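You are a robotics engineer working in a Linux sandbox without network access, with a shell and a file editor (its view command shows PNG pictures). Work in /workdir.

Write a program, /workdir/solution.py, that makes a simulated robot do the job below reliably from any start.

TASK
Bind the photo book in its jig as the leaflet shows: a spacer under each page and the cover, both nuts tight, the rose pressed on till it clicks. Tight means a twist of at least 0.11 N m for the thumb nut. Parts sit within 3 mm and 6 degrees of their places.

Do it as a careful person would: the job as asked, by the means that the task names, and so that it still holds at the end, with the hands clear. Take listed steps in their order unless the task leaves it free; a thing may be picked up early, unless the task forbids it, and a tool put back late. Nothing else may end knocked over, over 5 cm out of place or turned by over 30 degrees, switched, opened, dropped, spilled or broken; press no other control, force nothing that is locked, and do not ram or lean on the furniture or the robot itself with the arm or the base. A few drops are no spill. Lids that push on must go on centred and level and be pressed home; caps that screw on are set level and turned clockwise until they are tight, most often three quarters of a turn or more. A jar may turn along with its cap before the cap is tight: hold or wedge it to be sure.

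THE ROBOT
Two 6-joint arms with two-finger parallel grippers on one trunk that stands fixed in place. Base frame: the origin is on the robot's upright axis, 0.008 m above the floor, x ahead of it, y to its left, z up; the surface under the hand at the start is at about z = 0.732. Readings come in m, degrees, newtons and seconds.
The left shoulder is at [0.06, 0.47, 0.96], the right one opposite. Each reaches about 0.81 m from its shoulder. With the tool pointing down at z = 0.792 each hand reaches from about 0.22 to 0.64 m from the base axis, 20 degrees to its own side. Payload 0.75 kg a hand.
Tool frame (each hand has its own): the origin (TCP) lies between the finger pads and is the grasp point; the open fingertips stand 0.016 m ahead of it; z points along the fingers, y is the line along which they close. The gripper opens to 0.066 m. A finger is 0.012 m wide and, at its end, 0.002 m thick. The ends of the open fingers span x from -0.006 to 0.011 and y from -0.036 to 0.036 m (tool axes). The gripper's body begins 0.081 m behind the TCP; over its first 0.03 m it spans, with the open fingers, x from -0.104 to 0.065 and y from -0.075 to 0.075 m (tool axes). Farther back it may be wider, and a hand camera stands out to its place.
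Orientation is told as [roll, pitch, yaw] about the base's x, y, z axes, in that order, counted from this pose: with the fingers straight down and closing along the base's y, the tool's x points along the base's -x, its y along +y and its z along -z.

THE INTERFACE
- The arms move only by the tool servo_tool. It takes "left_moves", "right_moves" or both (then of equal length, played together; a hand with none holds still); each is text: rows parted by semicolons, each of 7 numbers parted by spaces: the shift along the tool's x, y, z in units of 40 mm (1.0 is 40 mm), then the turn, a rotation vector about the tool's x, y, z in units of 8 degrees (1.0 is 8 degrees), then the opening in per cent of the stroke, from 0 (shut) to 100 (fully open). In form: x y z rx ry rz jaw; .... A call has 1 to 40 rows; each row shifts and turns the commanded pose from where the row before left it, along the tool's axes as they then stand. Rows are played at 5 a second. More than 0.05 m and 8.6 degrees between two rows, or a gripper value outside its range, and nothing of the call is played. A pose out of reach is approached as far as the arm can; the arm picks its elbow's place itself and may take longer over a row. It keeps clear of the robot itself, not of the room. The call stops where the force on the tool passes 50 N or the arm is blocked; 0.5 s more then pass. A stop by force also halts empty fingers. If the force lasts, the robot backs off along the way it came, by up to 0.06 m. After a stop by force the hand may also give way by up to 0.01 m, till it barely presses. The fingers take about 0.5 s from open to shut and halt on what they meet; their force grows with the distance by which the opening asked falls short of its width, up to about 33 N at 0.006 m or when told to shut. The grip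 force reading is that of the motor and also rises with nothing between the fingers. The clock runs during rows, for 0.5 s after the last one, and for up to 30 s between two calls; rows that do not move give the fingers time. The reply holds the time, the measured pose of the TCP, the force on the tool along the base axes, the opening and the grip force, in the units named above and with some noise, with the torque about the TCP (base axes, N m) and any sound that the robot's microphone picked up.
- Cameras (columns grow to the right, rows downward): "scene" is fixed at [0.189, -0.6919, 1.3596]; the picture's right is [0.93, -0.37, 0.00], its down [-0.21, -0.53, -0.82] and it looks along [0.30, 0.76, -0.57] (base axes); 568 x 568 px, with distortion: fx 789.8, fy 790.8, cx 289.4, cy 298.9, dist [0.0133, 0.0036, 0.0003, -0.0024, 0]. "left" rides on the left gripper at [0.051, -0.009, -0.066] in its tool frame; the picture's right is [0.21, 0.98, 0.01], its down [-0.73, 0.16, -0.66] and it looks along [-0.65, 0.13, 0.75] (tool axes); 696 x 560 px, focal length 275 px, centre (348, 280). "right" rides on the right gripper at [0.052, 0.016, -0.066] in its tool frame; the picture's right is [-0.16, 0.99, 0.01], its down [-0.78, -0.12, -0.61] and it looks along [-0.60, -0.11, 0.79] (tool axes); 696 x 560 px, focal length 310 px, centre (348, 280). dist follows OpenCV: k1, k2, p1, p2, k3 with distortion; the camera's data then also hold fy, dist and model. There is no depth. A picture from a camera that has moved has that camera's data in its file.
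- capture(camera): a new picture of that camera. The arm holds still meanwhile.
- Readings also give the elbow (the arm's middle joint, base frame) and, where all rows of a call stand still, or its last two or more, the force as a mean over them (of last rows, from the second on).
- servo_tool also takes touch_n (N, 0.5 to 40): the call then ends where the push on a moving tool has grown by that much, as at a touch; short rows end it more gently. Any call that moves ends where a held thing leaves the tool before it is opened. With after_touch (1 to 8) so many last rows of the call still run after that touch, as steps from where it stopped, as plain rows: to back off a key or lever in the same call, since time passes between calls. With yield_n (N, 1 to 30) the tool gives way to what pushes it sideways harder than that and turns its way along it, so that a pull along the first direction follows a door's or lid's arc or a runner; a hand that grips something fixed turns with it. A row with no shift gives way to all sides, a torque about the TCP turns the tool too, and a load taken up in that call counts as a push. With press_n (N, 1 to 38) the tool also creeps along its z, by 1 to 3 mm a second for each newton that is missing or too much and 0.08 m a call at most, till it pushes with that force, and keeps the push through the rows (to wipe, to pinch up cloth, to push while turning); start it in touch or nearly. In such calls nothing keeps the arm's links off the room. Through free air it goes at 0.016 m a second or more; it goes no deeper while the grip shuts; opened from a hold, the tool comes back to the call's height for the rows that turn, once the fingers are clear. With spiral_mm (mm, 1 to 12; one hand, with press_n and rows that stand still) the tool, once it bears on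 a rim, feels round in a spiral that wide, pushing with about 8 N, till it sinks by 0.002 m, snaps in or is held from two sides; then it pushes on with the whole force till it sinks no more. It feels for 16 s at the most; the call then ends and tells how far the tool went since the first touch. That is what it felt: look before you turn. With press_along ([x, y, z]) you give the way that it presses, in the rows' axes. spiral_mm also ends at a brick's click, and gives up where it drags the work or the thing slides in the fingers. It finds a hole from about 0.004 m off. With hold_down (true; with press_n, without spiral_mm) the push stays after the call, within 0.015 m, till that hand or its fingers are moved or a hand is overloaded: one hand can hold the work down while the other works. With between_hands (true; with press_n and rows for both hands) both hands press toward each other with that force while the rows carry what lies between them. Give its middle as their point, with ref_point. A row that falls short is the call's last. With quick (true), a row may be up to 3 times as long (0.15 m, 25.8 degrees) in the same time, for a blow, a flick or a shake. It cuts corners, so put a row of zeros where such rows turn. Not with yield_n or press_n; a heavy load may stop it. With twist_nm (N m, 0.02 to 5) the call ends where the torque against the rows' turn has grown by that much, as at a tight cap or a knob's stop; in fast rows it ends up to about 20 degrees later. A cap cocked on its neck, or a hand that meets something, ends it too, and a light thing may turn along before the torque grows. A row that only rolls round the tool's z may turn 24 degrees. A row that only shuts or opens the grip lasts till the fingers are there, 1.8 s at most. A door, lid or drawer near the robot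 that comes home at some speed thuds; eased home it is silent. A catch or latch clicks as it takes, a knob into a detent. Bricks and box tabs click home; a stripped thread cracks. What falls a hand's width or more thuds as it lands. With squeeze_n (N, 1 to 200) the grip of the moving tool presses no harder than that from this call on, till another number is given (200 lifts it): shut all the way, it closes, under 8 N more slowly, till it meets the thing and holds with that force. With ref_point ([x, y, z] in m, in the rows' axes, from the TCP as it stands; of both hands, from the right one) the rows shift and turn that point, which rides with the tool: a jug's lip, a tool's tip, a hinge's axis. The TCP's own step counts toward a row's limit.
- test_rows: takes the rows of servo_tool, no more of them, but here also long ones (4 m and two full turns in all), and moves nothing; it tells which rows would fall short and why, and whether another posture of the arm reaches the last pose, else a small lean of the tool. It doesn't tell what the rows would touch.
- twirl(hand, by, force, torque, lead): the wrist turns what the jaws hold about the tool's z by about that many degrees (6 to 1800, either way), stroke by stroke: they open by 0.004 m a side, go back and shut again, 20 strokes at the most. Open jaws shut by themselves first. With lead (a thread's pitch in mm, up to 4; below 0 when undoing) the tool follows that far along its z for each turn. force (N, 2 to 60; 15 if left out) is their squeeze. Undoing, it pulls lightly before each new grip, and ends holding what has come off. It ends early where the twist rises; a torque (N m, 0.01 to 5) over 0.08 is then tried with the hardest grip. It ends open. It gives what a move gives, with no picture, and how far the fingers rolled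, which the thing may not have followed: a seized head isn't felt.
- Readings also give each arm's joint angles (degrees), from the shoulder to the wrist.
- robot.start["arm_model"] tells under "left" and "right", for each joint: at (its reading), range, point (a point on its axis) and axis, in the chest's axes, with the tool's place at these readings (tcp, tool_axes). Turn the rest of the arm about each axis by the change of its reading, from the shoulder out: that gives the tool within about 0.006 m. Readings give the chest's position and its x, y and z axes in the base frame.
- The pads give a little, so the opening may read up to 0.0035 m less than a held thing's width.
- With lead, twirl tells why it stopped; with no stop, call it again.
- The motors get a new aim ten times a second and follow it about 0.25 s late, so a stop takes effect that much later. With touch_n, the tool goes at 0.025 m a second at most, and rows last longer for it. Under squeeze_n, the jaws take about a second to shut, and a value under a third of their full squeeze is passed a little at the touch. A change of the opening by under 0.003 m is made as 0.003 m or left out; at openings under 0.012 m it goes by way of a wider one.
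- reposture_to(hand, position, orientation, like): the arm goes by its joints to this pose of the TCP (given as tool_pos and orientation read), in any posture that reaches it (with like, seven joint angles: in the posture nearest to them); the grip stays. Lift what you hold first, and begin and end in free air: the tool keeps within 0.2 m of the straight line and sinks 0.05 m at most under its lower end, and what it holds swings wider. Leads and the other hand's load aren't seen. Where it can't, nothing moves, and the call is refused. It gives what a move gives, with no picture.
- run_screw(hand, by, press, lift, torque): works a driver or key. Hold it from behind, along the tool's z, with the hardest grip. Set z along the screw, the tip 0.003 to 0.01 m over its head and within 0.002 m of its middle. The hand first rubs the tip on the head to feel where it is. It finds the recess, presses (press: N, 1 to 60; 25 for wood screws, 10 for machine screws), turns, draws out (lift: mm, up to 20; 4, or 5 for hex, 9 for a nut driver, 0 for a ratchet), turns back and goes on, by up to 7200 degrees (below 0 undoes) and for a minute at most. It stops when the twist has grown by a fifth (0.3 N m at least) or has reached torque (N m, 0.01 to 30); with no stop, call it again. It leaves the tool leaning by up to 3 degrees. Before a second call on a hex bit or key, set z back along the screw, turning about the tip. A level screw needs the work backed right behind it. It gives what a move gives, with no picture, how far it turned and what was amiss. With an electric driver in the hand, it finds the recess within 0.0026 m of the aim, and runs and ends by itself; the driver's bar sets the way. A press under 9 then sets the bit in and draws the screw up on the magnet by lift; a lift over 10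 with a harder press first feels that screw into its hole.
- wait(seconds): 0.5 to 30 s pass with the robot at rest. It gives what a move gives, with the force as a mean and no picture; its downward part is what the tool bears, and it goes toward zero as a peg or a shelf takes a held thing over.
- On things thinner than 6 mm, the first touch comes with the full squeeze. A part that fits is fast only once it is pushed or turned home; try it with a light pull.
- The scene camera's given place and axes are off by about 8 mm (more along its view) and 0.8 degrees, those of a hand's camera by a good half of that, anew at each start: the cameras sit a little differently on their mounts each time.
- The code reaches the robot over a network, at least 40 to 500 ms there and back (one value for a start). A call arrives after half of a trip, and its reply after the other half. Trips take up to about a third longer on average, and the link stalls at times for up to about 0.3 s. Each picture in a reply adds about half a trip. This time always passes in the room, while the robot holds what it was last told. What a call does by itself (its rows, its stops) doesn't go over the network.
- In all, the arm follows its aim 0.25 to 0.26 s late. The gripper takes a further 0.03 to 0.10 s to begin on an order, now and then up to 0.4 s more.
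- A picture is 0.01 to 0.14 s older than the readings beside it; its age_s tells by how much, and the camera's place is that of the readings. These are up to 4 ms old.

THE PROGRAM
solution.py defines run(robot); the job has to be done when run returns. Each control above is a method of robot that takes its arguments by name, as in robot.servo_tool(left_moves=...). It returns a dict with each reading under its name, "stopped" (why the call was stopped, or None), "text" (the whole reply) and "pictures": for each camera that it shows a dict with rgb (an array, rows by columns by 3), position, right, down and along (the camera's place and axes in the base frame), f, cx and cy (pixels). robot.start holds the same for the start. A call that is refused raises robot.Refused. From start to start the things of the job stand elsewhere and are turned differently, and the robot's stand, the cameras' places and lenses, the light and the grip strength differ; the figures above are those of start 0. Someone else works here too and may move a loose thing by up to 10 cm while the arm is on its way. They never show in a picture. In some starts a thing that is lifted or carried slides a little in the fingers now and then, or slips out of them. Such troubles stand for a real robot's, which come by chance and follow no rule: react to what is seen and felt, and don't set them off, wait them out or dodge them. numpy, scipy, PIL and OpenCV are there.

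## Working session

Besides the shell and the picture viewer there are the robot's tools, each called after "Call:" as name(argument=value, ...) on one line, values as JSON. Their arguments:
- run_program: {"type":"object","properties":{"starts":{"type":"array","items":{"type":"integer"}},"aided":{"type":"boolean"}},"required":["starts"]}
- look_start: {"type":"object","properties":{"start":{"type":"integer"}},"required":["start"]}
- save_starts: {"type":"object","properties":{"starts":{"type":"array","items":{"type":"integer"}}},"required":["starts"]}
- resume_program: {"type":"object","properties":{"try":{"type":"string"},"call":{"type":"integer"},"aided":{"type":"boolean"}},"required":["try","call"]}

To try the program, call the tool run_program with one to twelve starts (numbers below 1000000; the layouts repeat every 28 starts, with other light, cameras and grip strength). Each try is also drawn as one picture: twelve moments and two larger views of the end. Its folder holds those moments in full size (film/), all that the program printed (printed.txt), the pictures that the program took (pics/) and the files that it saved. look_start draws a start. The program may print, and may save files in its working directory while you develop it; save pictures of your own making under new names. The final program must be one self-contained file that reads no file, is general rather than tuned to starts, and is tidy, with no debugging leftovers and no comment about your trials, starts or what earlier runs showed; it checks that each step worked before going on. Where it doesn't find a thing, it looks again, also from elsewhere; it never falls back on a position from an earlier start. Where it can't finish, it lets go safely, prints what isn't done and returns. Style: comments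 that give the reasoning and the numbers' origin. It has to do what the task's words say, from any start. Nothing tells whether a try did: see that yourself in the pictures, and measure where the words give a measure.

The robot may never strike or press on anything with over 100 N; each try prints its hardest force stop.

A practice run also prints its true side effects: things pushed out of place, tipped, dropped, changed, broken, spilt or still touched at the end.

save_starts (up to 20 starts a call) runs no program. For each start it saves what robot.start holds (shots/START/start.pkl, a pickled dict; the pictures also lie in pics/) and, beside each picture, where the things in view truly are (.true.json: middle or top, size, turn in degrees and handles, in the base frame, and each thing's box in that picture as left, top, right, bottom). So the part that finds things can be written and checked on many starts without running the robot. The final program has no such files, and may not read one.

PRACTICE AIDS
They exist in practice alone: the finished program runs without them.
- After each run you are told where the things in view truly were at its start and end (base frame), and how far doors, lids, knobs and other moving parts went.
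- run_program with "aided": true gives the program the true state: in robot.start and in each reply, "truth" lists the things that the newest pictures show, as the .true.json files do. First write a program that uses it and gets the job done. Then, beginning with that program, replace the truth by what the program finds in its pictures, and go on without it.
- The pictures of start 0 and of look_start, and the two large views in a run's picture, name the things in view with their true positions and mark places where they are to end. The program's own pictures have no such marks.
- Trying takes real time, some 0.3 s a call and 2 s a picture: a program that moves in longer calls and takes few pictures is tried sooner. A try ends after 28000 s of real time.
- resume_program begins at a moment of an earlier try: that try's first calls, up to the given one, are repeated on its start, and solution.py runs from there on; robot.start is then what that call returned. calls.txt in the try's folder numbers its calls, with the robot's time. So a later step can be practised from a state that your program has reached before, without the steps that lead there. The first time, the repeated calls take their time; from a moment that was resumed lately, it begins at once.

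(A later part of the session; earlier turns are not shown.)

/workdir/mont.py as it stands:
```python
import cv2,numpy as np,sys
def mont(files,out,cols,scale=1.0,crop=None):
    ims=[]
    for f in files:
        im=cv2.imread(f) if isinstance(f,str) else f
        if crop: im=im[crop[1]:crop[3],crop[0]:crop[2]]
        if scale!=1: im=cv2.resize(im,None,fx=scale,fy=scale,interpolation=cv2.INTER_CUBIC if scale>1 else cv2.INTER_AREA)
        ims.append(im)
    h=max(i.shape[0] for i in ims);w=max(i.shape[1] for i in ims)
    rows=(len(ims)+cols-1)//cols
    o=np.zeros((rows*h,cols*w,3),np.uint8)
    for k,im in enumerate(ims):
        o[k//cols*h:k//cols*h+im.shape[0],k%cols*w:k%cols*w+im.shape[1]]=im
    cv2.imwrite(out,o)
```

Call:
run_program(starts=[59,3,716085,153], aided=true)

```text
start 59: the program ran to its end; ended at 182 s after 71 calls; force stops 0; side effects: none; picture: runs/063_start59/film.png
truly, at the start (base frame, m): spacer strip middle [0.303, 0.149, 0.744], turned -5.0 degrees; book page middle [0.499, 0.214, 0.747], turned -105.0 degrees; spacer strip middle [0.301, 0.107, 0.744], turned -13.0 degrees; book page middle [0.312, -0.163, 0.746], turned 88.0 degrees; spacer strip middle [0.292, 0.022, 0.744], turned -18.0 degrees; book page middle [0.399, -0.171, 0.746], turned -87.0 degrees; spacer strip middle [0.279, -0.013, 0.743], turned -9.0 degrees; book page middle [0.583, 0.2, 0.747], turned -105.0 degrees; spacer strip middle [0.271, -0.062, 0.74], turned -9.0 degrees; book cover middle [0.402, 0.234, 0.747], turned 75.0 degrees; thumb nut middle [0.494, -0.202, 0.739], turned -74.0 degrees; thumb nut middle [0.502, -0.097, 0.739], turned 133.0 degrees; rose button middle [0.424, 0.119, 0.741], turned 120.0 degrees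; dress form middle [0.392, 0.316, 0.75], turned -98.0 degrees; board rest middle [0.494, 0.211, 0.738], turned -97.0 degrees; rose pot middle [0.423, 0.383, 0.747], turned -77.0 degrees
truly, at the end (base frame, m): spacer strip middle [0.303, 0.149, 0.744], turned -5.0 degrees; book page middle [0.499, 0.214, 0.747], turned -105.0 degrees; spacer strip middle [0.301, 0.107, 0.744], turned -13.0 degrees; book page middle [0.312, -0.163, 0.746], turned 88.0 degrees; spacer strip middle [0.292, 0.022, 0.744], turned -18.0 degrees; book page middle [0.399, -0.171, 0.746], turned -87.0 degrees; spacer strip middle [0.279, -0.013, 0.743], turned -9.0 degrees; book page middle [0.583, 0.2, 0.747], turned -105.0 degrees; spacer strip middle [0.271, -0.062, 0.74], turned -9.0 degrees; book cover middle [0.402, 0.234, 0.747], turned 75.0 degrees; thumb nut middle [0.494, -0.202, 0.739], turned -74.0 degrees; thumb nut middle [0.502, -0.097, 0.739], turned 133.0 degrees; rose button middle [0.424, 0.119, 0.741], turned 120.0 degrees; board rest middle [0.317, 0.054, 0.738], turned 0.0 degrees; board rest middle [0.36, -0.167, 0.737], turned -97.0 degrees; book back board middle [0.456, 0.013, 0.756], turned -92.0 degrees
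truly, parts that move: pink mailer left inner wall turns from 90 (shut) to 0 (open) degrees: -0 at the start, -0 to -0 on the way, -0 at the end; pink mailer front wall turns from 90 (shut) to 0 (open) degrees: 0 at the start, 0 to 0 on the way, 0 at the end; pink mailer left outer wall turns from 90 (shut) to 0 (open) degrees: -0 at the start, -0 to -0 on the way, -0 at the end; pink mailer left wall top turns from 90 (shut) to 0 (open) degrees: -0 at the start, -0 to -0 on the way, -0 at the end
Looking again, since no hand can take the spacer part as it seems to lie.
Looking again, since no hand can take the spacer part as it seems to lie.
Looking again, since no hand can take the spacer part as it seems to lie.
3 tries at it failed

start 3: the program ran to its end; ended at 207 s after 83 calls; force stops 0; side effects: none; picture: runs/063_start3/film.png
truly, at the start (base frame, m): spacer strip middle [0.303, 0.149, 0.744], turned -5.0 degrees; book page middle [0.499, 0.214, 0.747], turned -105.0 degrees; spacer strip middle [0.301, 0.107, 0.744], turned -13.0 degrees; book page middle [0.312, -0.163, 0.746], turned 88.0 degrees; spacer strip middle [0.292, 0.022, 0.744], turned -18.0 degrees; book page middle [0.399, -0.171, 0.746], turned -87.0 degrees; spacer strip middle [0.279, -0.013, 0.743], turned -9.0 degrees; book page middle [0.583, 0.2, 0.747], turned -105.0 degrees; spacer strip middle [0.271, -0.062, 0.74], turned -9.0 degrees; book cover middle [0.402, 0.234, 0.747], turned 75.0 degrees; thumb nut middle [0.494, -0.202, 0.739], turned -74.0 degrees; thumb nut middle [0.502, -0.097, 0.739], turned 133.0 degrees; rose button middle [0.424, 0.119, 0.741], turned 120.0 degrees; board rest middle [0.36, -0.167, 0.737], turned -97.0 degrees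; board rest middle [0.317, 0.054, 0.738], turned 0.0 degrees; book back board middle [0.456, 0.013, 0.756], turned -92.0 degrees
truly, at the end (base frame, m): 
truly, parts that move: pink mailer left inner wall turns from 90 (shut) to 0 (open) degrees: -0 at the start, -0 to -0 on the way, -0 at the end; pink mailer left wall top turns from 90 (shut) to 0 (open) degrees: -0 at the start, -0 to -0 on the way, -0 at the end; pink mailer front wall turns from 90 (shut) to 0 (open) degrees: 0 at the start, 0 to 0 on the way, 0 at the end; pink mailer left outer wall turns from 90 (shut) to 0 (open) degrees: -0 at the start, -0 to -0 on the way, -0 at the end
   shove spacer 0.024 [ -2.18 -13.83   0.  ]
   truth spacer None
   truth rest None
   would pick, cost 0

start 716085: the program ran to its end; ended at 281 s after 107 calls; force stops 0; side effects: none; picture: runs/063_start716085/film.png
truly, at the start (base frame, m): spacer strip middle [0.264, 0.041, 0.752], turned -9.0 degrees; book page middle [0.222, 0.186, 0.752], turned -99.0 degrees; spacer strip middle [0.265, -0.011, 0.752], turned 9.0 degrees; book page middle [0.3, 0.174, 0.752], turned 84.0 degrees; spacer strip middle [0.262, -0.057, 0.752], turned -16.0 degrees; book page middle [0.297, -0.274, 0.753], turned 115.0 degrees; spacer strip middle [0.252, -0.093, 0.75], turned 0.0 degrees; book page middle [0.384, -0.248, 0.753], turned 95.0 degrees; spacer strip middle [0.253, -0.144, 0.747], turned -1.0 degrees; book cover middle [0.389, 0.158, 0.753], turned 67.0 degrees; thumb nut middle [0.513, 0.004, 0.745], turned -11.0 degrees; thumb nut middle [0.524, -0.131, 0.745], turned 80.0 degrees; rose button middle [0.348, -0.111, 0.747], turned -11.0 degrees; board rest middle [0.303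, 0.173, 0.744], turned -103.0 degrees; board rest middle [0.283, -0.027, 0.744], turned 1.0 degrees; dress form middle [0.291, 0.308, 0.755], turned -72.0 degrees
truly, at the end (base frame, m): 
truly, parts that move: pink mailer left inner wall turns from 90 (shut) to 0 (open) degrees: -0 at the start, -0 to -0 on the way, -0 at the end; pink mailer left front ear turns from 90 (shut) to 0 (open) degrees: -0 at the start, -0 to -0 on the way, -0 at the end; pink mailer left outer wall turns from 90 (shut) to 0 (open) degrees: -0 at the start, -0 to -0 on the way, -0 at the end; pink mailer left wall top turns from 90 (shut) to 0 (open) degrees: -0 at the start, -0 to -0 on the way, -0 at the end
   shove spacer 0.024 [ -0.09 -14.    -0.  ]
Looking again, since the fingers did not get down to the part.
   shove spacer 0.024 [ -0.08 -14.    -0.  ]
   truth spacer None
   truth rest None
   would pick, cost 0

start 153: the program ran to its end; ended at 192 s after 80 calls; force stops 0; side effects: none; picture: runs/063_start153/film.png
truly, at the start (base frame, m): spacer strip middle [0.264, 0.041, 0.752], turned -9.0 degrees; spacer strip middle [0.265, -0.011, 0.752], turned 9.0 degrees; book page middle [0.3, 0.174, 0.752], turned 84.0 degrees; spacer strip middle [0.262, -0.057, 0.752], turned -16.0 degrees; book page middle [0.297, -0.274, 0.753], turned 115.0 degrees; spacer strip middle [0.252, -0.093, 0.75], turned 0.0 degrees; book page middle [0.384, -0.248, 0.753], turned 95.0 degrees; spacer strip middle [0.253, -0.144, 0.747], turned -1.0 degrees; book cover middle [0.389, 0.158, 0.753], turned 67.0 degrees; thumb nut middle [0.513, 0.004, 0.745], turned -11.0 degrees; thumb nut middle [0.524, -0.131, 0.745], turned 80.0 degrees; rose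 button middle [0.348, -0.111, 0.747], turned -11.0 degrees; board rest middle [0.283, -0.027, 0.744], turned 1.0 degrees; book back board middle [0.413, -0.047, 0.762], turned -87.0 degrees; board rest middle [0.303, 0.173, 0.744], turned -103.0 degrees; rose pot middle [0.34, 0.318, 0.754], turned -83.0 degrees
truly, at the end (base frame, m): 
truly, parts that move: pink mailer left inner wall turns from 90 (shut) to 0 (open) degrees: -0 at the start, -0 to -0 on the way, -0 at the end; pink mailer left front ear turns from 90 (shut) to 0 (open) degrees: -0 at the start, -0 to -0 on the way, -0 at the end; pink mailer left outer wall turns from 90 (shut) to 0 (open) degrees: -0 at the start, -0 to -0 on the way, -0 at the end; pink mailer left wall top turns from 90 (shut) to 0 (open) degrees: -0 at the start, -0 to -0 on the way, -0 at the end
   shove spacer 0.024 [ -0.1 -14.   -0. ]
   truth spacer None
   truth rest None
   would pick, cost 0
```

```bash
cd /workdir && cp solution.py dev_last.py && cp final1.py solution.py && md5sum solution.py && wc -l solution.py && ls src && cat final.py && cat x4.py && cat x6.py && cat build.sh
```

```text
173e0fdf614dafaebf1f3ef3fae98075  solution.py
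2127 solution.py
a_kin.py
b_view.py
c_fit.py
d_arm.py
e_survey.py
f_parts.py
g_seek.py
h_plan.py
i_hand.py
j_leaf.py
k_job.py
import glob,re
s=''.join(l.rstrip()+'\n' for f in sorted(glob.glob('/workdir/src/*.py')) for l in open(f) if '#DBG' not in l)
s=re.sub(r'\n+(# -{10,}[^\n]*)\n+',r'\n\n\n\1\n\n',s).rstrip()+'\n'
open('/workdir/solution.py','w').write(s);compile(s,'s','exec');print(len(s.split('\n')),max(map(len,s.split('\n'))))
exec(open('dev.py').read())
for f in sorted(glob.glob('runs/05*/views.pkl')):
    ch,V=loadviews(f)
    for v in V:
        T=v.T;v.place(gap(v.chain.camera(v.q),T))
    B=Bench(V[:20],np.array([[.4,0,.75]]))
    print(f,len(B.loose),[(p.T[:3,3]/MM).round().astype(int).tolist()+[int(lean(p.T)/DEG)] for p in B.loose if p.kind=='spacer'],flush=True)

def run(robot):
    mine=pickle.load(open('/workdir/ids.pkl','rb')).get(tuple(robot.start['pictures']['scene']['position']))
    job=Job(robot);job.persist(job.get_bearings,tries=3);B=job.bench
    def tr(n,p): 
        a=min(job.arms,key=lambda a:norm(a.T[:3,3]-p));print('   truth',n,truth(robot,a.side,n,p))
    class Done(BaseException): pass
    _c=Job.carry_out
    def c(self,move):
        if move.part.name==want: print('   would pick, cost %.0f'%move.cost);raise Done
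        _c(self,move)
    Job.carry_out=c
    _s=Hand.shove
    def s(self,plan):
        print('   shove',plan.part.name,plan.opening,plan.shift/MM);_s(self,plan);self.arm.set_jaw(STROKE);tr(plan.part.kind,plan.part.T[:3,3]);tr('rest',plan.part.T[:3,3])
    Hand.shove=s
    flat=[p for p in B.loose if p.kind=='spacer' and not p.leans]
    _se=Job.search
    Job.search=lambda self,n:[p for p in _se(self,n) if not any(overlap('spacer',q.T,p.T) for q in flat)]
    for want in ['spacer']:
        Push.BEHIND=40*MM
        try: job.persist(job.mount,want,tries=3)
        except Done: pass
        except Trouble as t: print(t)
#!/bin/bash
# build.sh [extra files]
cd /workdir; cat src/*.py "$@" > solution.py; python -m py_compile solution.py
```

```bash
cd /workdir && diff -ru src_bak52 src | head -700
```

```text
diff -ru src_bak52/a_kin.py src/a_kin.py
--- src_bak52/a_kin.py	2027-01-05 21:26:09.600234862 +0000
+++ src/a_kin.py	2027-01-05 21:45:06.301676244 +0000
@@ -9,6 +9,7 @@
 Lengths are in metres and angles in radians unless a name or a comment says otherwise.
 A pose is a 4 x 4 matrix.
 """
+import re
 from copy import deepcopy
 from itertools import permutations, product
 
diff -ru src_bak52/d_arm.py src/d_arm.py
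--- src_bak52/d_arm.py	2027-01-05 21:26:09.600982043 +0000
+++ src/d_arm.py	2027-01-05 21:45:06.304697876 +0000
@@ -85,6 +85,7 @@
         self.slack, self.dice, self.heard = Slack(), np.random.default_rng(0), ""
         self.read(robot.start)
         self.command, self.jaw = self.chain.forward(self.q), self.opening
+        self.beam_front = BEAM_FRONT
         self.leaflet = np.array([-1, 0, 0, 1.0])        # its plane, once that has been seen
 
     def read(self, reply):
@@ -116,15 +117,15 @@
 
     def play(self, poses):
         """Sends commanded poses as rows, which the robot takes to 0.1 mm and 0.01 degrees."""
-        rows, before = [], []
+        rows, passed = [], [self.command]
         for T in poses:
             step = gap(self.command, T)
             for left in range(1 + int(max(norm(step[:3]) / (44 * MM), norm(step[3:]) / (8 * DEG))), 0, -1):
-                before.append(self.command)
                 move = inv(self.command) @ T
                 shift = np.round(move[:3, 3] / left / MM, 1)
                 turn = np.round(turn_of(move[:3, :3]) / left / DEG, 2)
                 self.command = self.command @ pose(shift * MM, rot(turn * DEG))
+                passed.append(self.command)
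                 numbers = [*shift / 40, *turn / 8, np.clip(100 * self.jaw / STROKE, 0, 100)]
                 rows.append(" ".join(f"{n:.5f}" for n in numbers))
         for first in range(0, len(rows), 40):
@@ -132,12 +133,26 @@
             try:
                 self.read(self.robot.servo_tool(**moves))
             except self.robot.Refused as refusal:
-                self.command = before[first]
+                self.command = passed[first]
                 raise Trouble(f"a move was refused: {refusal}") from refusal
             CALLS[0]+=1 #DBG
-            if self.reply["stopped"] or "out of reach" in self.reply["text"]:
+            if self.reply["stopped"]:
                 self.command = self.chain.forward(self.q)       # the robot starts anew from here
-                raise Trouble(f"the {self.side} arm stopped short: {self.reply['stopped'] or 'out of reach'}")
+                raise Trouble(f"the {self.side} arm stopped short: {self.reply['stopped']}")
+            if short := re.search(r"\(row (\d+): (.*?); short by ([\d.]+) m and ([\d.]+) deg", self.reply["text"]):
+                # A row that is out of reach ends the call, and the command stays where that row got to.
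+                start, end = passed[first + int(short[1]) - 1:][:2]
+                size = norm(gap(start, end).reshape(2, 3)) / [MM, DEG]
+                undone = size @ [float(short[3]) / MM, float(short[4])] / max(size @ size, 1)
+                self.command = nudged(start, max(1 - undone, 0) * gap(start, end))
+            if "out of reach" in self.reply["text"]:
+                raise Trouble(f"the {self.side} arm stopped short: {short[2] if short else 'out of reach'}")
+
+    def back_off(self):
+        """After a stop at the robot's own body: steps clear of it, and gives it more room from then on."""
+        if "robot's body" in self.reply["text"]:
+            self.beam_front = min(self.beam_front + 6 * MM, BEAM_FRONT + 12 * MM)
+            self.play([pose([10 * MM, 0, 15 * MM]) @ self.command])
 
     def follow(self, path, learn=True, force=0):
         """Leads the readings along a path of postures, each aim ahead by its joint's play.
@@ -194,7 +209,7 @@
     def from_walls(self, T):
         """How far the gripper is from the leaflet and from the robot's own beam, for one pose or many."""
         points = np.r_[BODY, TIPS[:1]] @ T[..., :3, :3].swapaxes(-1, -2) + T[..., None, :3, 3]
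-        beam = np.maximum(points[..., 0] - BEAM_FRONT, points[..., 2] - BEAM_TOP)
+        beam = np.maximum(points[..., 0] - self.beam_front, points[..., 2] - BEAM_TOP)
         return np.minimum(beam, points @ self.leaflet[:3] + self.leaflet[3]).min(-1)
 
     def glide(self, T, learn=True):
diff -ru src_bak52/h_plan.py src/h_plan.py
--- src_bak52/h_plan.py	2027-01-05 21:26:09.601636321 +0000
+++ src/h_plan.py	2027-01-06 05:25:52.819321680 +0000
@@ -179,7 +179,10 @@
             highest = 50 if norm(gap(self.book, T)[:2]) < 0.07 else 4 if lean(T) > 17 * DEG else 15
             ring = T[:3, 3] + [far * rz(a)[0] for a in range(12) for far in (0.03, 0.06)]
             off_mat = np.mean(self.read(self.spare, ring) > 0) < 0.1
-            return 0.3 * (not -6 < foot < highest) + 0.15 * (off_mat and kind in ROUND)
+            # The shadow under a board's edge looks like a spacer.
+            shadow = kind == "spacer" and any(SHAPES[p.kind].distance((inv(p.T) @ T)[:3, 3] / self.mm) < 0
+                                              for p in self.loose if p.kind in BOARDS and p.T[2, 3] > T[2, 3])
+            return 0.3 * (shadow or not -6 < foot < highest) + 0.15 * (off_mat and kind in ROUND)
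 
         alike = [p for p in self.bound if p.kind == kind or (p.kind, kind) == ("back", "page")]
         left = self.COUNTS[kind] - sum(p.kind == kind for p in alike)
@@ -353,30 +356,36 @@
 class Shove:
     """How a spacer that no grip fits is freed: an arm, the hand's first pose, and its shift.
 
-    One that leans on a rail is pinched by an end and drawn off it. One that lies against a
-    neighbour is pushed lengthwise with the fingertips, until its end stands out by two fingers' width.
+    One that leans on a rail is pinched by an end, drawn off it and tipped over, since the pinch
+    may stand it on its edge. One that lies against a neighbour is pushed lengthwise with the
+    fingertips, until its end stands out by two fingers' width.
     """
 
     def __init__(self, bench, arms, part):
         self.part, self.opening, self.in_way = part, (24 if part.leans else 3) * MM, []
         level = levelled(part.T @ pose(-UP * THICKNESS["spacer"] / 2 * bench.mm))
         level[2, 3] = bench.table
-        ways = []
+        away, ways = level[:3, 1] * -np.sign(part.T[2, 1]), []
+        if abs(part.T[2, 1]) > np.sin(70 * DEG):        # on its edge, its lean does not tell where the rail is
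+            away *= max(SIDES, key=lambda s: bench.read(bench.spare, bench.outline(part) + s * away * 25 * MM).mean())
         for end, turn, tilt in product(SIDES, (0, np.pi), TILTS[:7] * DEG):
             if part.leans:
                 tool = level @ grip_pose(end * 44 * bench.mm, turn, tilt, -2 * MM)
-                shift, later = level[:3, 1] * -np.sign(part.T[2, 1]) * 14 * MM, 0
+                shift, later = away * 14 * MM, 0
+                # On its edge it topples from 14 degrees on. The lift keeps the lower finger off the mat.
+                last = nudged(level, np.r_[shift + UP * 6 * MM, np.cross(UP, away) * 27 * DEG]) @ inv(level) @ tool
             else:
                 top = put(part.T, [end * 55 * bench.mm, 0, 0])[2] - bench.table
                 tool = level @ grip_pose(end * (55 * bench.mm + 13 * MM), turn, tilt, -max(top - 8 * MM, MM))
                 shift = level[:3, 0] * -end * 32 * MM
                 ends = np.array([grip_pose(x * bench.mm, 0, 0, 3 * MM) for x in (-46, 46)])
                 later = room_cost(bench.clearance(part, pose(shift * 0.75) @ part.T @ ends)).min()
-            tools = np.array([pose(share * shift) @ tool for share in (0, 0.5, 1)])
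+                last = pose(shift) @ tool
+            tools = np.array([pose(share * shift) @ tool for share in (0, 0.5, 1)] + [last])
             beside = room_cost(bench.clearance(part, tools, opening=self.opening).min() + 2)
             cost = later + beside + (tilt / (10 * DEG)) ** 2
-            ways += [(cost + reach_cost(arm, tools).max(), arm, tool, shift) for arm in arms]
-        self.cost, self.arm, self.tool, self.shift = min(ways, key=lambda w: w[0])
+            ways += [(cost + reach_cost(arm, tools).max(), arm, tool, shift, last) for arm in arms]
+        self.cost, self.arm, self.tool, self.shift, self.last = min(ways, key=lambda w: w[0])
         self.cost += 2 * Move.STOP * (1 + part.shoves)
 
 
@@ -385,14 +394,20 @@
 
     On a rest it can only go toward where the other boards lay, or it would run off the rails;
     elsewhere only over bare mat. Loose parts that are in its way have to be set aside first.
+    The last resort is to drag it, with the corners of the wide open fingertips in its two holes:
+    they have to bear down for that, so the rest may slide along.
     """
 
     BEHIND = 9 * MM                     # from the edge: the leaning fingertips then clear it by 2 to 5 mm
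 
     def __init__(self, bench, arms, part):
-        self.part, self.opening, ways = part, 20 * MM, [[NEVER] * 5]
+        self.part, ways = part, [[NEVER] * 6]
         (G,), own = grips(part.kind, bench.scale)
-        for quarter, far in product(range(4), np.array([12, 22, 34]) * MM):
+        # A skew lets the hand stand square to the robot's beam, which gains half a centimetre there.
+        turns, skews, tilts = np.array(list(product((0, 180), range(-10, 11, 5), TILTS))).T
+        stances = [grip_pose(0, turn * DEG, tilt * DEG, 0) for turn, tilt in zip(turns + skews, tilts)]
+        pushing, dragging = (tilts / 12) ** 2 + (skews / 8) ** 2, 2 * AWKWARD + (40 - tilts) + NEVER * abs(skews)
+        for quarter, far in product(range(4), np.array([12, 22, 32, 40]) * MM):
             facing = part.T @ pose(R=rz(quarter * 90 * DEG))
             along, across = np.roll([LENGTH[part.kind], WIDTH[part.kind]], quarter) / 2 * bench.mm
             way = levelled(facing)[:3, 0]
@@ -410,13 +425,16 @@
             there = pose(far * way) @ part.T @ G
             later = np.min([reach_cost(arm, there) for arm in arms], 0) + own
             later += Move.STOP * len(in_way) or room_cost(bench.clearance(part, there))
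-            tools = levelled(facing @ pose([-along, 0, 0])) @ [grip_pose(-self.BEHIND, turn, tilt, 2.3 * MM)
-                                                               for turn in (0, np.pi) for tilt in TILTS * DEG]
-            beside = room_cost(bench.clearance(part, tools, opening=self.opening)) + np.tile(TILTS / 12, 2) ** 2
-            for arm in arms:
-                cost = reach_cost(arm, np.array([tools, pose(far * way) @ tools])).max(0) + beside
-                ways.append((cost.min() + later.min(), arm, tools[cost.argmin()], (far + 4 * MM) * way, in_way))
-        self.cost, self.arm, self.tool, self.shift, self.in_way = min(ways, key=lambda w: w[0])
+            behind = levelled(facing @ pose([-along, 0, 0])) @ pose([-self.BEHIND, 0, -2.3 * MM])
+            in_holes = levelled(part.T @ pose([0, HOLE_Y * bench.mm, 0], rz(90 * DEG)))
+            for frame, opening, shift, tolls in ((behind, 20 * MM, (far + 4 * MM) * way, pushing),
+                                                 (in_holes, STROKE, far * way, dragging)):
+                tools = frame @ stances
+                beside = room_cost(bench.clearance(part, tools, opening=opening)) + tolls
+                for arm in arms:
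+                    cost = reach_cost(arm, np.array([tools, pose(shift) @ tools])).max(0) + beside
+                    ways.append((cost.min() + later.min(), arm, tools[cost.argmin()], opening, shift, in_way))
+        self.cost, self.arm, self.tool, self.opening, self.shift, self.in_way = min(ways, key=lambda w: w[0])
         self.cost += 2 * Move.STOP * (1 + part.shoves)
 
 
diff -ru src_bak52/i_hand.py src/i_hand.py
--- src_bak52/i_hand.py	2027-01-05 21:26:09.601538973 +0000
+++ src/i_hand.py	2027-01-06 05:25:52.819824181 +0000
@@ -1,6 +1,7 @@
 # ---------------------------------------------------------------------------- handling
 
 CARRY = 14                              # mm above the posts, or above what has been set on them
+PINCH = 2.5 * MM                        # about 8 N on a spacer's faces; the full grip would lever it into the mat
 TIGHT = 0.11                            # N m, as the task asks
 TWIST_DOUBT = 0.02                      # N m: the scatter of a mean of three twist readings
 
@@ -99,18 +100,20 @@
             part.snags.append(put(arm.T, TIPS.mean(0)))
             raise Trouble("the fingers did not get down to the part")
         if part.leans:
-            arm.set_jaw(0)
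+            arm.set_jaw(PINCH)
             arm.glide(along(1), learn=False)
-            # If it was pinched by its faces it now stands on its edge, and a finger brushes it over.
+            arm.glide(plan.last, learn=False)
             arm.set_jaw(plan.opening)
-            arm.glide(along(1, 8 * MM))
-            arm.glide(along(2.2, 8 * MM))
+            arm.glide(pose(plan.shift / 2 + 10 * MM * UP) @ plan.last)
         else:
-            if part.kind in BOARDS:     # its edge is only 3 mm high, so the height is checked at every step
+            if part.kind == "spacer":
+                arm.glide(along(1), learn=False)
+            elif plan.opening == STROKE:
+                for share in np.linspace(0, 1, 6):
+                    arm.follow([arm.posture(along(share, -2.5 * MM))] * 2, learn=False, force=2)
+            else:                       # a board's edge is only 3 mm high, so the height is checked at every step
                 for share in np.linspace(0, 1, 7)[1:]:
                     arm.home_in(along(share), 3 * MM, TIPS, 3, MM)
-            else:
-                arm.glide(along(1), learn=False)
             arm.glide(along(0.8, 2 * MM))
         part.T = pose(plan.shift * 0.75) @ part.T
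         self.rise()
@@ -185,7 +188,7 @@
         """Opens fingers that carry nothing. A part that has left them has to be sought anew."""
         if self.part and not self.holding():
             self.part.T, self.part.lost, self.part = self.arm.T @ self.hold, True, None
-        if self.part is None and self.arm.jaw == 0:
+        if self.part is None and self.arm.jaw <= PINCH:
             self.arm.set_jaw(self.arm.opening + 6 * MM)
 
     def put_back(self):
diff -ru src_bak52/k_job.py src/k_job.py
--- src_bak52/k_job.py	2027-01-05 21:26:09.601400433 +0000
+++ src/k_job.py	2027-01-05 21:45:20.750294218 +0000
@@ -24,8 +24,9 @@
 
     def recover(self):
         """Gets both hands empty and aloft; what one still holds goes back where it came from."""
-        for hand in self.hands.values():
-            for remedy in (hand.release, hand.rise, hand.put_back) * 2:
+        for arm in self.arms:
+            hand = self.hands.get(arm)
+            for remedy in ([arm.back_off, hand.release, hand.rise, hand.put_back] if hand else [arm.back_off]) * 2:
                 try:
                     remedy()
                 except MISHAPS as trouble:
@@ -83,6 +84,14 @@
             seek(survey(self.arms, self.dice))
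         return parts()
 
+    def recheck(self, spot):
+        """Seeks anew every loose part that is near enough to a spot to bar a grip there."""
+        near = [p for p in self.bench.loose if norm(p.T[:3, 3] - spot) < 0.09]
+        for part in near:
+            part.lost = True
+        for name in sorted({p.name for p in near}):
+            self.search(name)
+
     def inspect(self):
         """Pictures of the book from several sides. If they show it out of its jig, it is first put back."""
         bench, board = self.bench, self.bench.board
@@ -140,7 +149,7 @@
             part.lost = True            # they may have shifted as their neighbours were taken
         plan = best(self.search(name))
         if plan and not any(self.set_aside(other, self.bench.place(other.kind)) for other in plan.in_way):
-            log('shove',name,plan.arm.side,'cost %.1f'%plan.cost,plan.part.leans,plan.part.T[:3,3]/MM,plan.shift/MM,'tilt %.0f'%(180-lean(plan.tool)/DEG)) #DBG
+            log('shove',name,plan.arm.side,'cost %.1f'%plan.cost,plan.part.leans,getattr(plan,'drags',0),len(plan.in_way),'yaw %.0f'%(heading(plan.tool)/DEG),plan.part.T[:3,3]/MM,plan.shift/MM,'tilt %.0f'%(180-lean(plan.tool)/DEG)) #DBG
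             plan.part.shoves += 1
             self.use(plan.arm).shove(plan)
         return True
@@ -163,7 +172,7 @@
             if self.loosen(name, move.cost - move.least):
                 continue
             if move.cost >= NEVER:
-                move.part.lost = True
+                self.recheck(move.part.T[:3, 3])
                 raise Trouble(f"no hand can take the {name} part as it seems to lie")
             self.carry_out(move)
         raise Trouble(f"the {name} part does not sit in its place")
```

```bash
cd /workdir && for d in $(ls -d runs/05[1-9]_* runs/06*_*); do a=$(find $d -type f -printf '%T@\n' | sort -n | head -1); b=$(find $d -type f -printf '%T@\n' | sort -n | tail -1); echo "$d first $(date -d @${a%.*} +%d_%H:%M) last $(date -d @${b%.*} +%d_%H:%M) calls $(wc -l < $d/calls.txt 2>/dev/null)"; done; cat h.py | head -60; cat dev.py; cat runs/063_start59/log.txt | tail -20
```

```text
runs/051_start132515 first  last  calls 
runs/051_start55277 first  last  calls 
runs/051_start557992 first  last  calls 
runs/051_start566194 first  last  calls 
runs/051_start727077 first  last  calls 
runs/052_start244330 first 01_00:00 last 05_21:03 calls 1113
runs/052_start716085 first 01_00:00 last 05_20:11 calls 151
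runs/052_start764559 first 01_00:00 last 05_21:00 calls 1089
runs/052_start974092 first 01_00:00 last 05_21:10 calls 1238
runs/052_start997477 first 01_00:00 last 05_21:11 calls 1096
runs/053_start716085 first 01_00:00 last 05_21:15 calls 141
runs/054_start716085 first 01_00:00 last 05_21:17 calls 147
runs/055_start716085 first 01_00:00 last 05_21:21 calls 265
runs/056_start716085 first 01_00:00 last 05_21:31 calls 150
runs/057_start125 first 01_00:00 last 05_21:37 calls 101
runs/057_start13 first 01_00:00 last 05_21:36 calls 105
runs/057_start153 first 01_00:00 last 05_21:35 calls 100
runs/057_start41 first 01_00:00 last 05_21:36 calls 78
runs/057_start69 first 01_00:00 last 05_21:36 calls 100
runs/058_start716085 first 01_00:00 last 05_21:43 calls 190
runs/059_start716085 first 01_00:00 last 05_21:44 calls 155
runs/060_start125 first 01_00:00 last 05_22:04 calls 633
runs/060_start153 first 01_00:00 last 05_22:25 calls 1062
runs/060_start41 first 01_00:00 last 05_22:33 calls 1105
runs/060_start716085 first 01_00:00 last 05_22:32 calls 1050
runs/061_start125 first 01_00:00 last 05_22:40 calls 150
runs/061_start13 first 01_00:00 last 05_22:40 calls 151
runs/061_start153 first 01_00:00 last 05_22:39 calls 150
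runs/061_start716085 first 01_00:00 last 05_22:39 calls 81
runs/062_start3 first 01_00:00 last 06_05:21 calls 84
runs/062_start31 first 01_00:00 last 06_05:21 calls 78
runs/062_start59 first 01_00:00 last 06_05:25 calls 218
runs/063_start153 first 01_00:00 last 06_05:28 calls 80
runs/063_start3 first 01_00:00 last 06_05:29 calls 83
runs/063_start59 first 01_00:00 last 06_05:28 calls 71
runs/063_start716085 first 01_00:00 last 06_05:30 calls 107

import pickle,os,time
T0=time.time();LIMIT=130*60
np.set_printoptions(suppress=True,linewidth=200,precision=2)
U=np.array([MM]*3+[DEG]*3)
LOG=open('log.txt','w')
def log(*a): print('%3d'%NSNAP[0],*a,file=LOG,flush=True)
NSNAP=[0]
def snap(v,name,things=(),scale=1):
    im=cv2.resize(v.rgb[...,::-1],None,fx=1.5,fy=1.5,interpolation=cv2.INTER_CUBIC)
    for sh,T in things:
        r=sh.edges(put(inv(T),v.T[:3,3])/MM/scale);px=v.pixels(put(T,r[:,:3]*MM*scale))
        for x in (px[v.sees(px)]+.5)*1.5-.5: cv2.circle(im,tuple((x*8).round().astype(int).tolist()),7,(0,255,0),-1,cv2.LINE_AA,3)
    cv2.putText(im,f'{NSNAP[0]} {name}',(5,25),0,.9,(0,0,255),2)
    cv2.imwrite(f's{NSNAP[0]:03d}.jpg',im);pickle.dump((dict(v.__dict__,chain=v.chain.__dict__,field=None),name,[T for _,T in things],scale),open(f's{NSNAP[0]:03d}.pkl','wb'));log('        #',NSNAP[0]) if 0 else 0;NSNAP[0]+=1
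CALLS=[0]
def keep(job,views):
    ch=[a.chain for a in job.arms]
    pickle.dump(([c.__dict__ for c in ch],[dict(v.__dict__,chain=ch.index(v.chain),field=None,free=None) for v in views]),open('views.pkl','wb'))
    B=job.bench;log('bench',B.book[:3,3]/MM,'%.1f'%(heading(B.book)/DEG),'scale %.3f'%B.scale,len(B.loose))
    for p in B.loose: log('   ',p.name,p.T[:3,3]/MM,'%.0f %.0f'%(heading(p.T)/DEG,lean(p.T)/DEG))
def save(job,todo):
    B=job.bench;name='at%02d'%(13-len(todo));log('SAVED',name,'call',CALLS[0],'t',max(a.reply['t'] for a in job.arms))
    pickle.dump((dict(B.__dict__,loose=[p.__dict__ for p in B.loose],bound=[p.__dict__ for p in B.bound],rests=[p.__dict__ for p in B.rests]),
      [(dict(a.__dict__,robot=None,chain=None,slack=None,reply={k:v for k,v in a.reply.items() if k!='pictures'}),a.chain.__dict__,a.slack.__dict__) for a in job.arms],list(todo),CALLS[0]),open(name+'.pkl','wb'))
def mk(c,d): o=c.__new__(c);o.__dict__.update(d);return o
def restore(robot,path):
    b,A,todo,CALLS[0]=pickle.load(open(path,'rb'));B=mk(Bench,b);B.loose=[mk(Part,p) for p in B.loose];B.bound=[mk(Part,p) for p in B.bound];B.rests=[mk(Part,p) for p in B.rests]
    arms=[mk(Arm,dict(d,robot=robot,chain=mk(Chain,c),slack=mk(Slack,s))) for d,c,s in A]
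    return mk(Job,dict(arms=arms,bench=B,hands={a:Hand(a,B) for a in arms},doubts=[],dice=np.random.default_rng(0))),todo
def state(a): r=a.reply;return 'op %.1f gf %.1f F %s M %s'%(a.opening/MM,r[a.side+'_grip_force'],r[a.side+'_contact_force'],r[a.side+'_torque'])
TRACE=[]
_play=Arm.play
def play(self,poses,**k):
    if os.path.exists('/workdir/STOP') or time.time()-T0>LIMIT: dump();raise SystemExit('dev time limit')
    try: _play(self,poses,**k)
    finally:
        TRACE.append(dict(side=self.side,cmd=self.command.copy(),aim=self.aim,q=self.q.copy(),n=len(poses),x=self.slack.x.copy(),reply={a:b for a,b in self.reply.items() if a not in('pictures','truth')}))
        if len(TRACE)%50==0: dump()
def dump(): pickle.dump(TRACE,open('trace.pkl','wb'))
Arm.play=play
import atexit;atexit.register(dump)
def truth(robot,side,name,near):
    r=robot.capture(camera=side);t=[t for t in r.get('truth',[]) if name in t['name']]
    if not t: return None
    t=min(t,key=lambda t:norm(np.array(t['centre'])-near));return t['centre'],t['yaw'],t['tilt'],t['foot_top_z']
def extra(r):
    return [l for l in r['text'].split('\n') if not l.startswith(('t:','left','right','chest'))]

import fcntl,ctypes
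def trim(): ctypes.CDLL('libc.so.6').malloc_trim(0)
_calibrate=calibrate
def calibrate(*a):
    with open('/workdir/cal.lock','w') as f:
        try: return _calibrate(*a)
        finally: trim()
_save=save
def save(*a): _save(*a);trim()
def HOOK(*a): pass
import glob,pickle,time,sys,os,json
for _f in sorted(glob.glob('/workdir/src/*.py')): exec(compile(open(_f).read(),_f,'exec'))
from mont import mont
np.set_printoptions(suppress=True,linewidth=200,precision=2)
def show(e): return f'dq {e[:6]/DEG} m {e[6:9]/MM} {e[9:12]/DEG} sag {e[12:15]/DEG} sh {e[15:]/MM}'
def load5():
    st=pickle.load(open('shots/0/start.pkl','rb'));ch={s:Chain(st,s) for s in('right','left')}
    A=pickle.load(open('runs/005_start0/log.pkl','rb'))
    return ch,[View(ch[l[1]],l[3]['pictures'][l[1]],l[2][l[1]+'_opening']) for l in A if l[0]=='cap'],[l[1] for l in A if l[0]=='other']
def flat(v,T,lo,hi,res=.125*MM,z=0,grid=10,gamma=1):
    g=level_grid(np.array(lo)*MM,np.array(hi)*MM,res,z*MM).transpose(1,0,2)
    o=np.ascontiguousarray((255*(sample(v.rgb,v.pixels(put(T,g)),cv2.INTER_CUBIC)[...,::-1]/255)**gamma).astype(np.uint8))
    if grid:
        for x in range(-200,200,grid):
            for y in range(-200,200,grid):
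                p=(int(round((x-lo[0])*MM/res)),int(round((y-lo[1])*MM/res)));cv2.drawMarker(o,p,(255,0,0) if x*y else (0,0,255),0,7)
    return o
def plot(series,out,w=1100,h=170):
    ims=[]
    for name,Y,rng in series:
        im=np.full((h,w,3),255,np.uint8);Y=np.array(Y).reshape(len(Y),-1)
        cv2.line(im,(0,h//2),(w,h//2),(200,200,200));cv2.line(im,(0,0),(w,0),(0,0,0))
        for k in range(Y.shape[1]):
            p=np.c_[np.linspace(5,w-5,len(Y)),h/2-Y[:,k]/rng*h/2].astype(np.int32);col=[(0,0,255),(0,160,0),(255,0,0),(0,0,0),(200,0,200),(0,180,180)][k]
            cv2.polylines(im,[p],False,col,1,cv2.LINE_AA)
            for x in p: cv2.circle(im,tuple(int(i) for i in x),2,col,-1)
        cv2.putText(im,f'{name} +-{rng}',(5,15),0,.5,(0,0,0));ims.append(im)
    cv2.imwrite(out,np.vstack(ims))
def loadviews(path):
    cs,vs=pickle.load(open(path,'rb'));ch=[]
    for d in cs:
        c=Chain.__new__(Chain);c.__dict__.update(d);c.errors=np.r_[c.errors,np.zeros(18)][:18];ch.append(c)
    V=[]
    for d in vs:
        v=View.__new__(View);v.__dict__.update(d);v.chain=ch[d['chain']];V.append(v)
    return ch,V
def crops(V,p,half=.08,size=300,n=10,draw=None):
    o=[]
    p=np.array(p,float)
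    for v in sorted([v for v in V if v.sees(v.pixels(p[None]))[0]],key=lambda v:norm(v.T[:3,3]-p))[:n]:
        c=v.pixels(p);r=half*v.f/put(inv(v.T),p)[2];s=size/2/r
        M=np.array([[s,0,size/2-s*c[0]],[0,s,size/2-s*c[1]]]);im=cv2.warpAffine(v.rgb[...,::-1],M,(size,size),flags=cv2.INTER_CUBIC)
        for P in (draw or []):
            for x in v.pixels(P)@M[:,:2].T+M[:,2]: cv2.circle(im,tuple((x*8).round().astype(int).tolist()),6,(0,255,0),-1,cv2.LINE_AA,3)
        o.append(im)
    return o
def cal(i):
    ch,V=loadviews(f'cal/{i}.pkl')
    for v in V: v.place(gap(v.chain.camera(v.q),v.T))
    return ch,V,np.load(f'cal/X{i}.npy')
U=np.array([MM]*3+[DEG]*3)
def log(*a): print(*a)
def fakearms(ch,B=None):
    A=[]
    for c,s in zip(ch,('right','left')):
        a=Arm.__new__(Arm);a.chain=c;a.side=s;a.sign=1 if s=='left' else -1;a.leaflet=np.array([-1,0,0,1.]);A.append(a)
    return A
def bench(i):
    B=Bench.__new__(Bench);B.__dict__.update(pickle.load(open(f'cal/bench{i}.pkl','rb')))
    B.loose=[Part(*p) for p in B.loose];B.bound=[Part(*p) for p in B.bound];return B
def loadsnap(f):
    d,name,Ts,scale=pickle.load(open(f,'rb'));v=View.__new__(View);v.__dict__.update(d);c=Chain.__new__(Chain);c.__dict__.update(d['chain']);v.chain=c;v.place();return v,name,Ts,scale
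def tile(o,c,out='v/a.png'):
    o=list(o)+[np.zeros_like(o[0])]*(-len(o)%c);cv2.imwrite(out,np.vstack([np.hstack(o[i:i+c]) for i in range(0,len(o),c)]))
def mk(c,d): o=c.__new__(c);o.__dict__.update(d);return o
def rd(r): return glob.glob(f'/workdir/runs/{r}')[0]
def runviews(r):
    ch,V=loadviews(rd(r)+'/views.pkl')
    for v in V: v.place(gap(v.chain.camera(v.q),v.T))
    return V
def runstate(r,n):
    b,A,todo,c=pickle.load(open(rd(r)+'/at%02d.pkl'%n,'rb'));B=mk(Bench,b);B.loose=[mk(Part,p) for p in B.loose];B.bound=[mk(Part,p) for p in B.bound];B.rests=[mk(Part,p) for p in B.rests if type(p)is dict]
    return B,[mk(Arm,dict(d,chain=mk(Chain,c),slack=mk(Slack,s))) for d,c,s in A]
def snap(*a): pass
  0 bench [453.63  12.89 734.88] -92.0 scale 0.997 13
  0     green [581.51 199.38 745.59] -105 0
  0     pink [497.08 212.88 745.89] -105 0
  0     blue [ 309.16 -163.28  743.37] 88 0
  0     yellow [ 396.62 -171.43  743.15] -87 0
  0     cover [400.37 233.3  745.91] 75 0
  0     spacer [267.96 -62.67 739.68] 171 43
  0     spacer [300.64 148.91 745.74] 175 0
  0     spacer [299.17 106.9  745.73] 166 0
  0     spacer [275.89 -13.22 743.45] 170 8
  0     spacer [289.99  21.74 745.36] 162 0
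  0     nut [ 491.01 -202.34  743.85] 0 0
  0     nut [499.69 -97.53 743.85] 0 0
  0     rose [421.61 118.16 747.83] 0 0
  0 leaflet (0, 1, 2, 3) 0.160 0.031 0.2
  4   TROUBLE mount no hand can take the spacer part as it seems to lie
  8   TROUBLE mount no hand can take the spacer part as it seems to lie
 12   TROUBLE mount no hand can take the spacer part as it seems to liedate: invalid date ‘@’
date: invalid date ‘@’
bash: runs/051_start132515/calls.txt: No such file or directory
date: invalid date ‘@’
date: invalid date ‘@’
bash: runs/051_start55277/calls.txt: No such file or directory
date: invalid date ‘@’
date: invalid date ‘@’
bash: runs/051_start557992/calls.txt: No such file or directory
date: invalid date ‘@’
date: invalid date ‘@’
bash: runs/051_start566194/calls.txt: No such file or directory
date: invalid date ‘@’
date: invalid date ‘@’
bash: runs/051_start727077/calls.txt: No such file or directory
```

```bash
cd /workdir && grep -nE "open\(|pickle|truth|DBG|log\(|np\.load|imread|imwrite|/workdir|start [0-9]|trial|earlier run" final1.py | head; awk '{ if (length($0)>m) m=length($0) } END {print m}' final1.py; sed -n 1,30p final1.py; for d in runs/051_* runs/052_*; do echo "== $d"; tail -8 $d/printed.txt; done
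```

```text
1242:            warmth, mat = np.log(sample(view.rgb, pixels) + 8.0) @ [1, 0, -1], seen & (self.spare > 8 * MM)
120
"""Binds the photo book: five spacers, four pages, the cover, two nuts and the rose.

The holes are only about a millimetre wider than the posts, while the arms' readings are
off by millimetres and degrees. So the program first looks round with both hand cameras and
works out, from the pictures alone, the joints' zero errors and the cameras' true mounts.
From then on every part is measured by fitting its edges to close pictures: on its rest, in
the fingers, and again on the book.

Lengths are in metres and angles in radians unless a name or a comment says otherwise.
A pose is a 4 x 4 matrix.
"""
from copy import deepcopy
from itertools import permutations, product

import cv2
import numpy as np
from scipy import fft, ndimage, sparse
from scipy.spatial import ConvexHull
from scipy.spatial.transform import Rotation

MM = 0.001
DEG = np.pi / 180
UP = np.array([0.0, 0.0, 1.0])


class Trouble(Exception):
    """A step did not work; the caller looks again and tries anew."""


# ------------------------------------------------------------------------------- poses
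== runs/051_start132515
== runs/051_start55277
== runs/051_start557992
== runs/051_start566194
== runs/051_start727077
== runs/052_start244330
Looking again, since the fingers did not get down beside the part.
The book is bound, the rose has clicked, and both nuts are tight.
== runs/052_start716085
Looking again, since the left arm stopped short: out of reach.
Also, the left arm stopped short: out of reach.
Also, the left arm stopped short: out of reach.
Looking again, since the left arm stopped short: out of reach.
Also, the left arm stopped short: out of reach.
Also, the left arm stopped short: out of reach.
Not done: pink, spacer, blue, spacer, yellow, spacer, green, spacer, cover, nut, nut, rose (7 tries at it failed).
Not parked: the left arm stopped short: out of reach.
== runs/052_start764559
The book is bound, the rose has clicked, and both nuts are tight.
== runs/052_start974092
Looking again, since the left arm stopped short: stopped in row 6 (left hand): the held thing left the tool; the commanded pose is now the measured one.
The book is bound, the rose has clicked, and both nuts are tight.
== runs/052_start997477
The book is bound, the rose has clicked, and both nuts are tight.tail: cannot open 'runs/051_start132515/printed.txt' for reading: No such file or directory
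tail: cannot open 'runs/051_start55277/printed.txt' for reading: No such file or directory
tail: cannot open 'runs/051_start557992/printed.txt' for reading: No such file or directory
tail: cannot open 'runs/051_start566194/printed.txt' for reading: No such file or directory
tail: cannot open 'runs/051_start727077/printed.txt' for reading: No such file or directory
```

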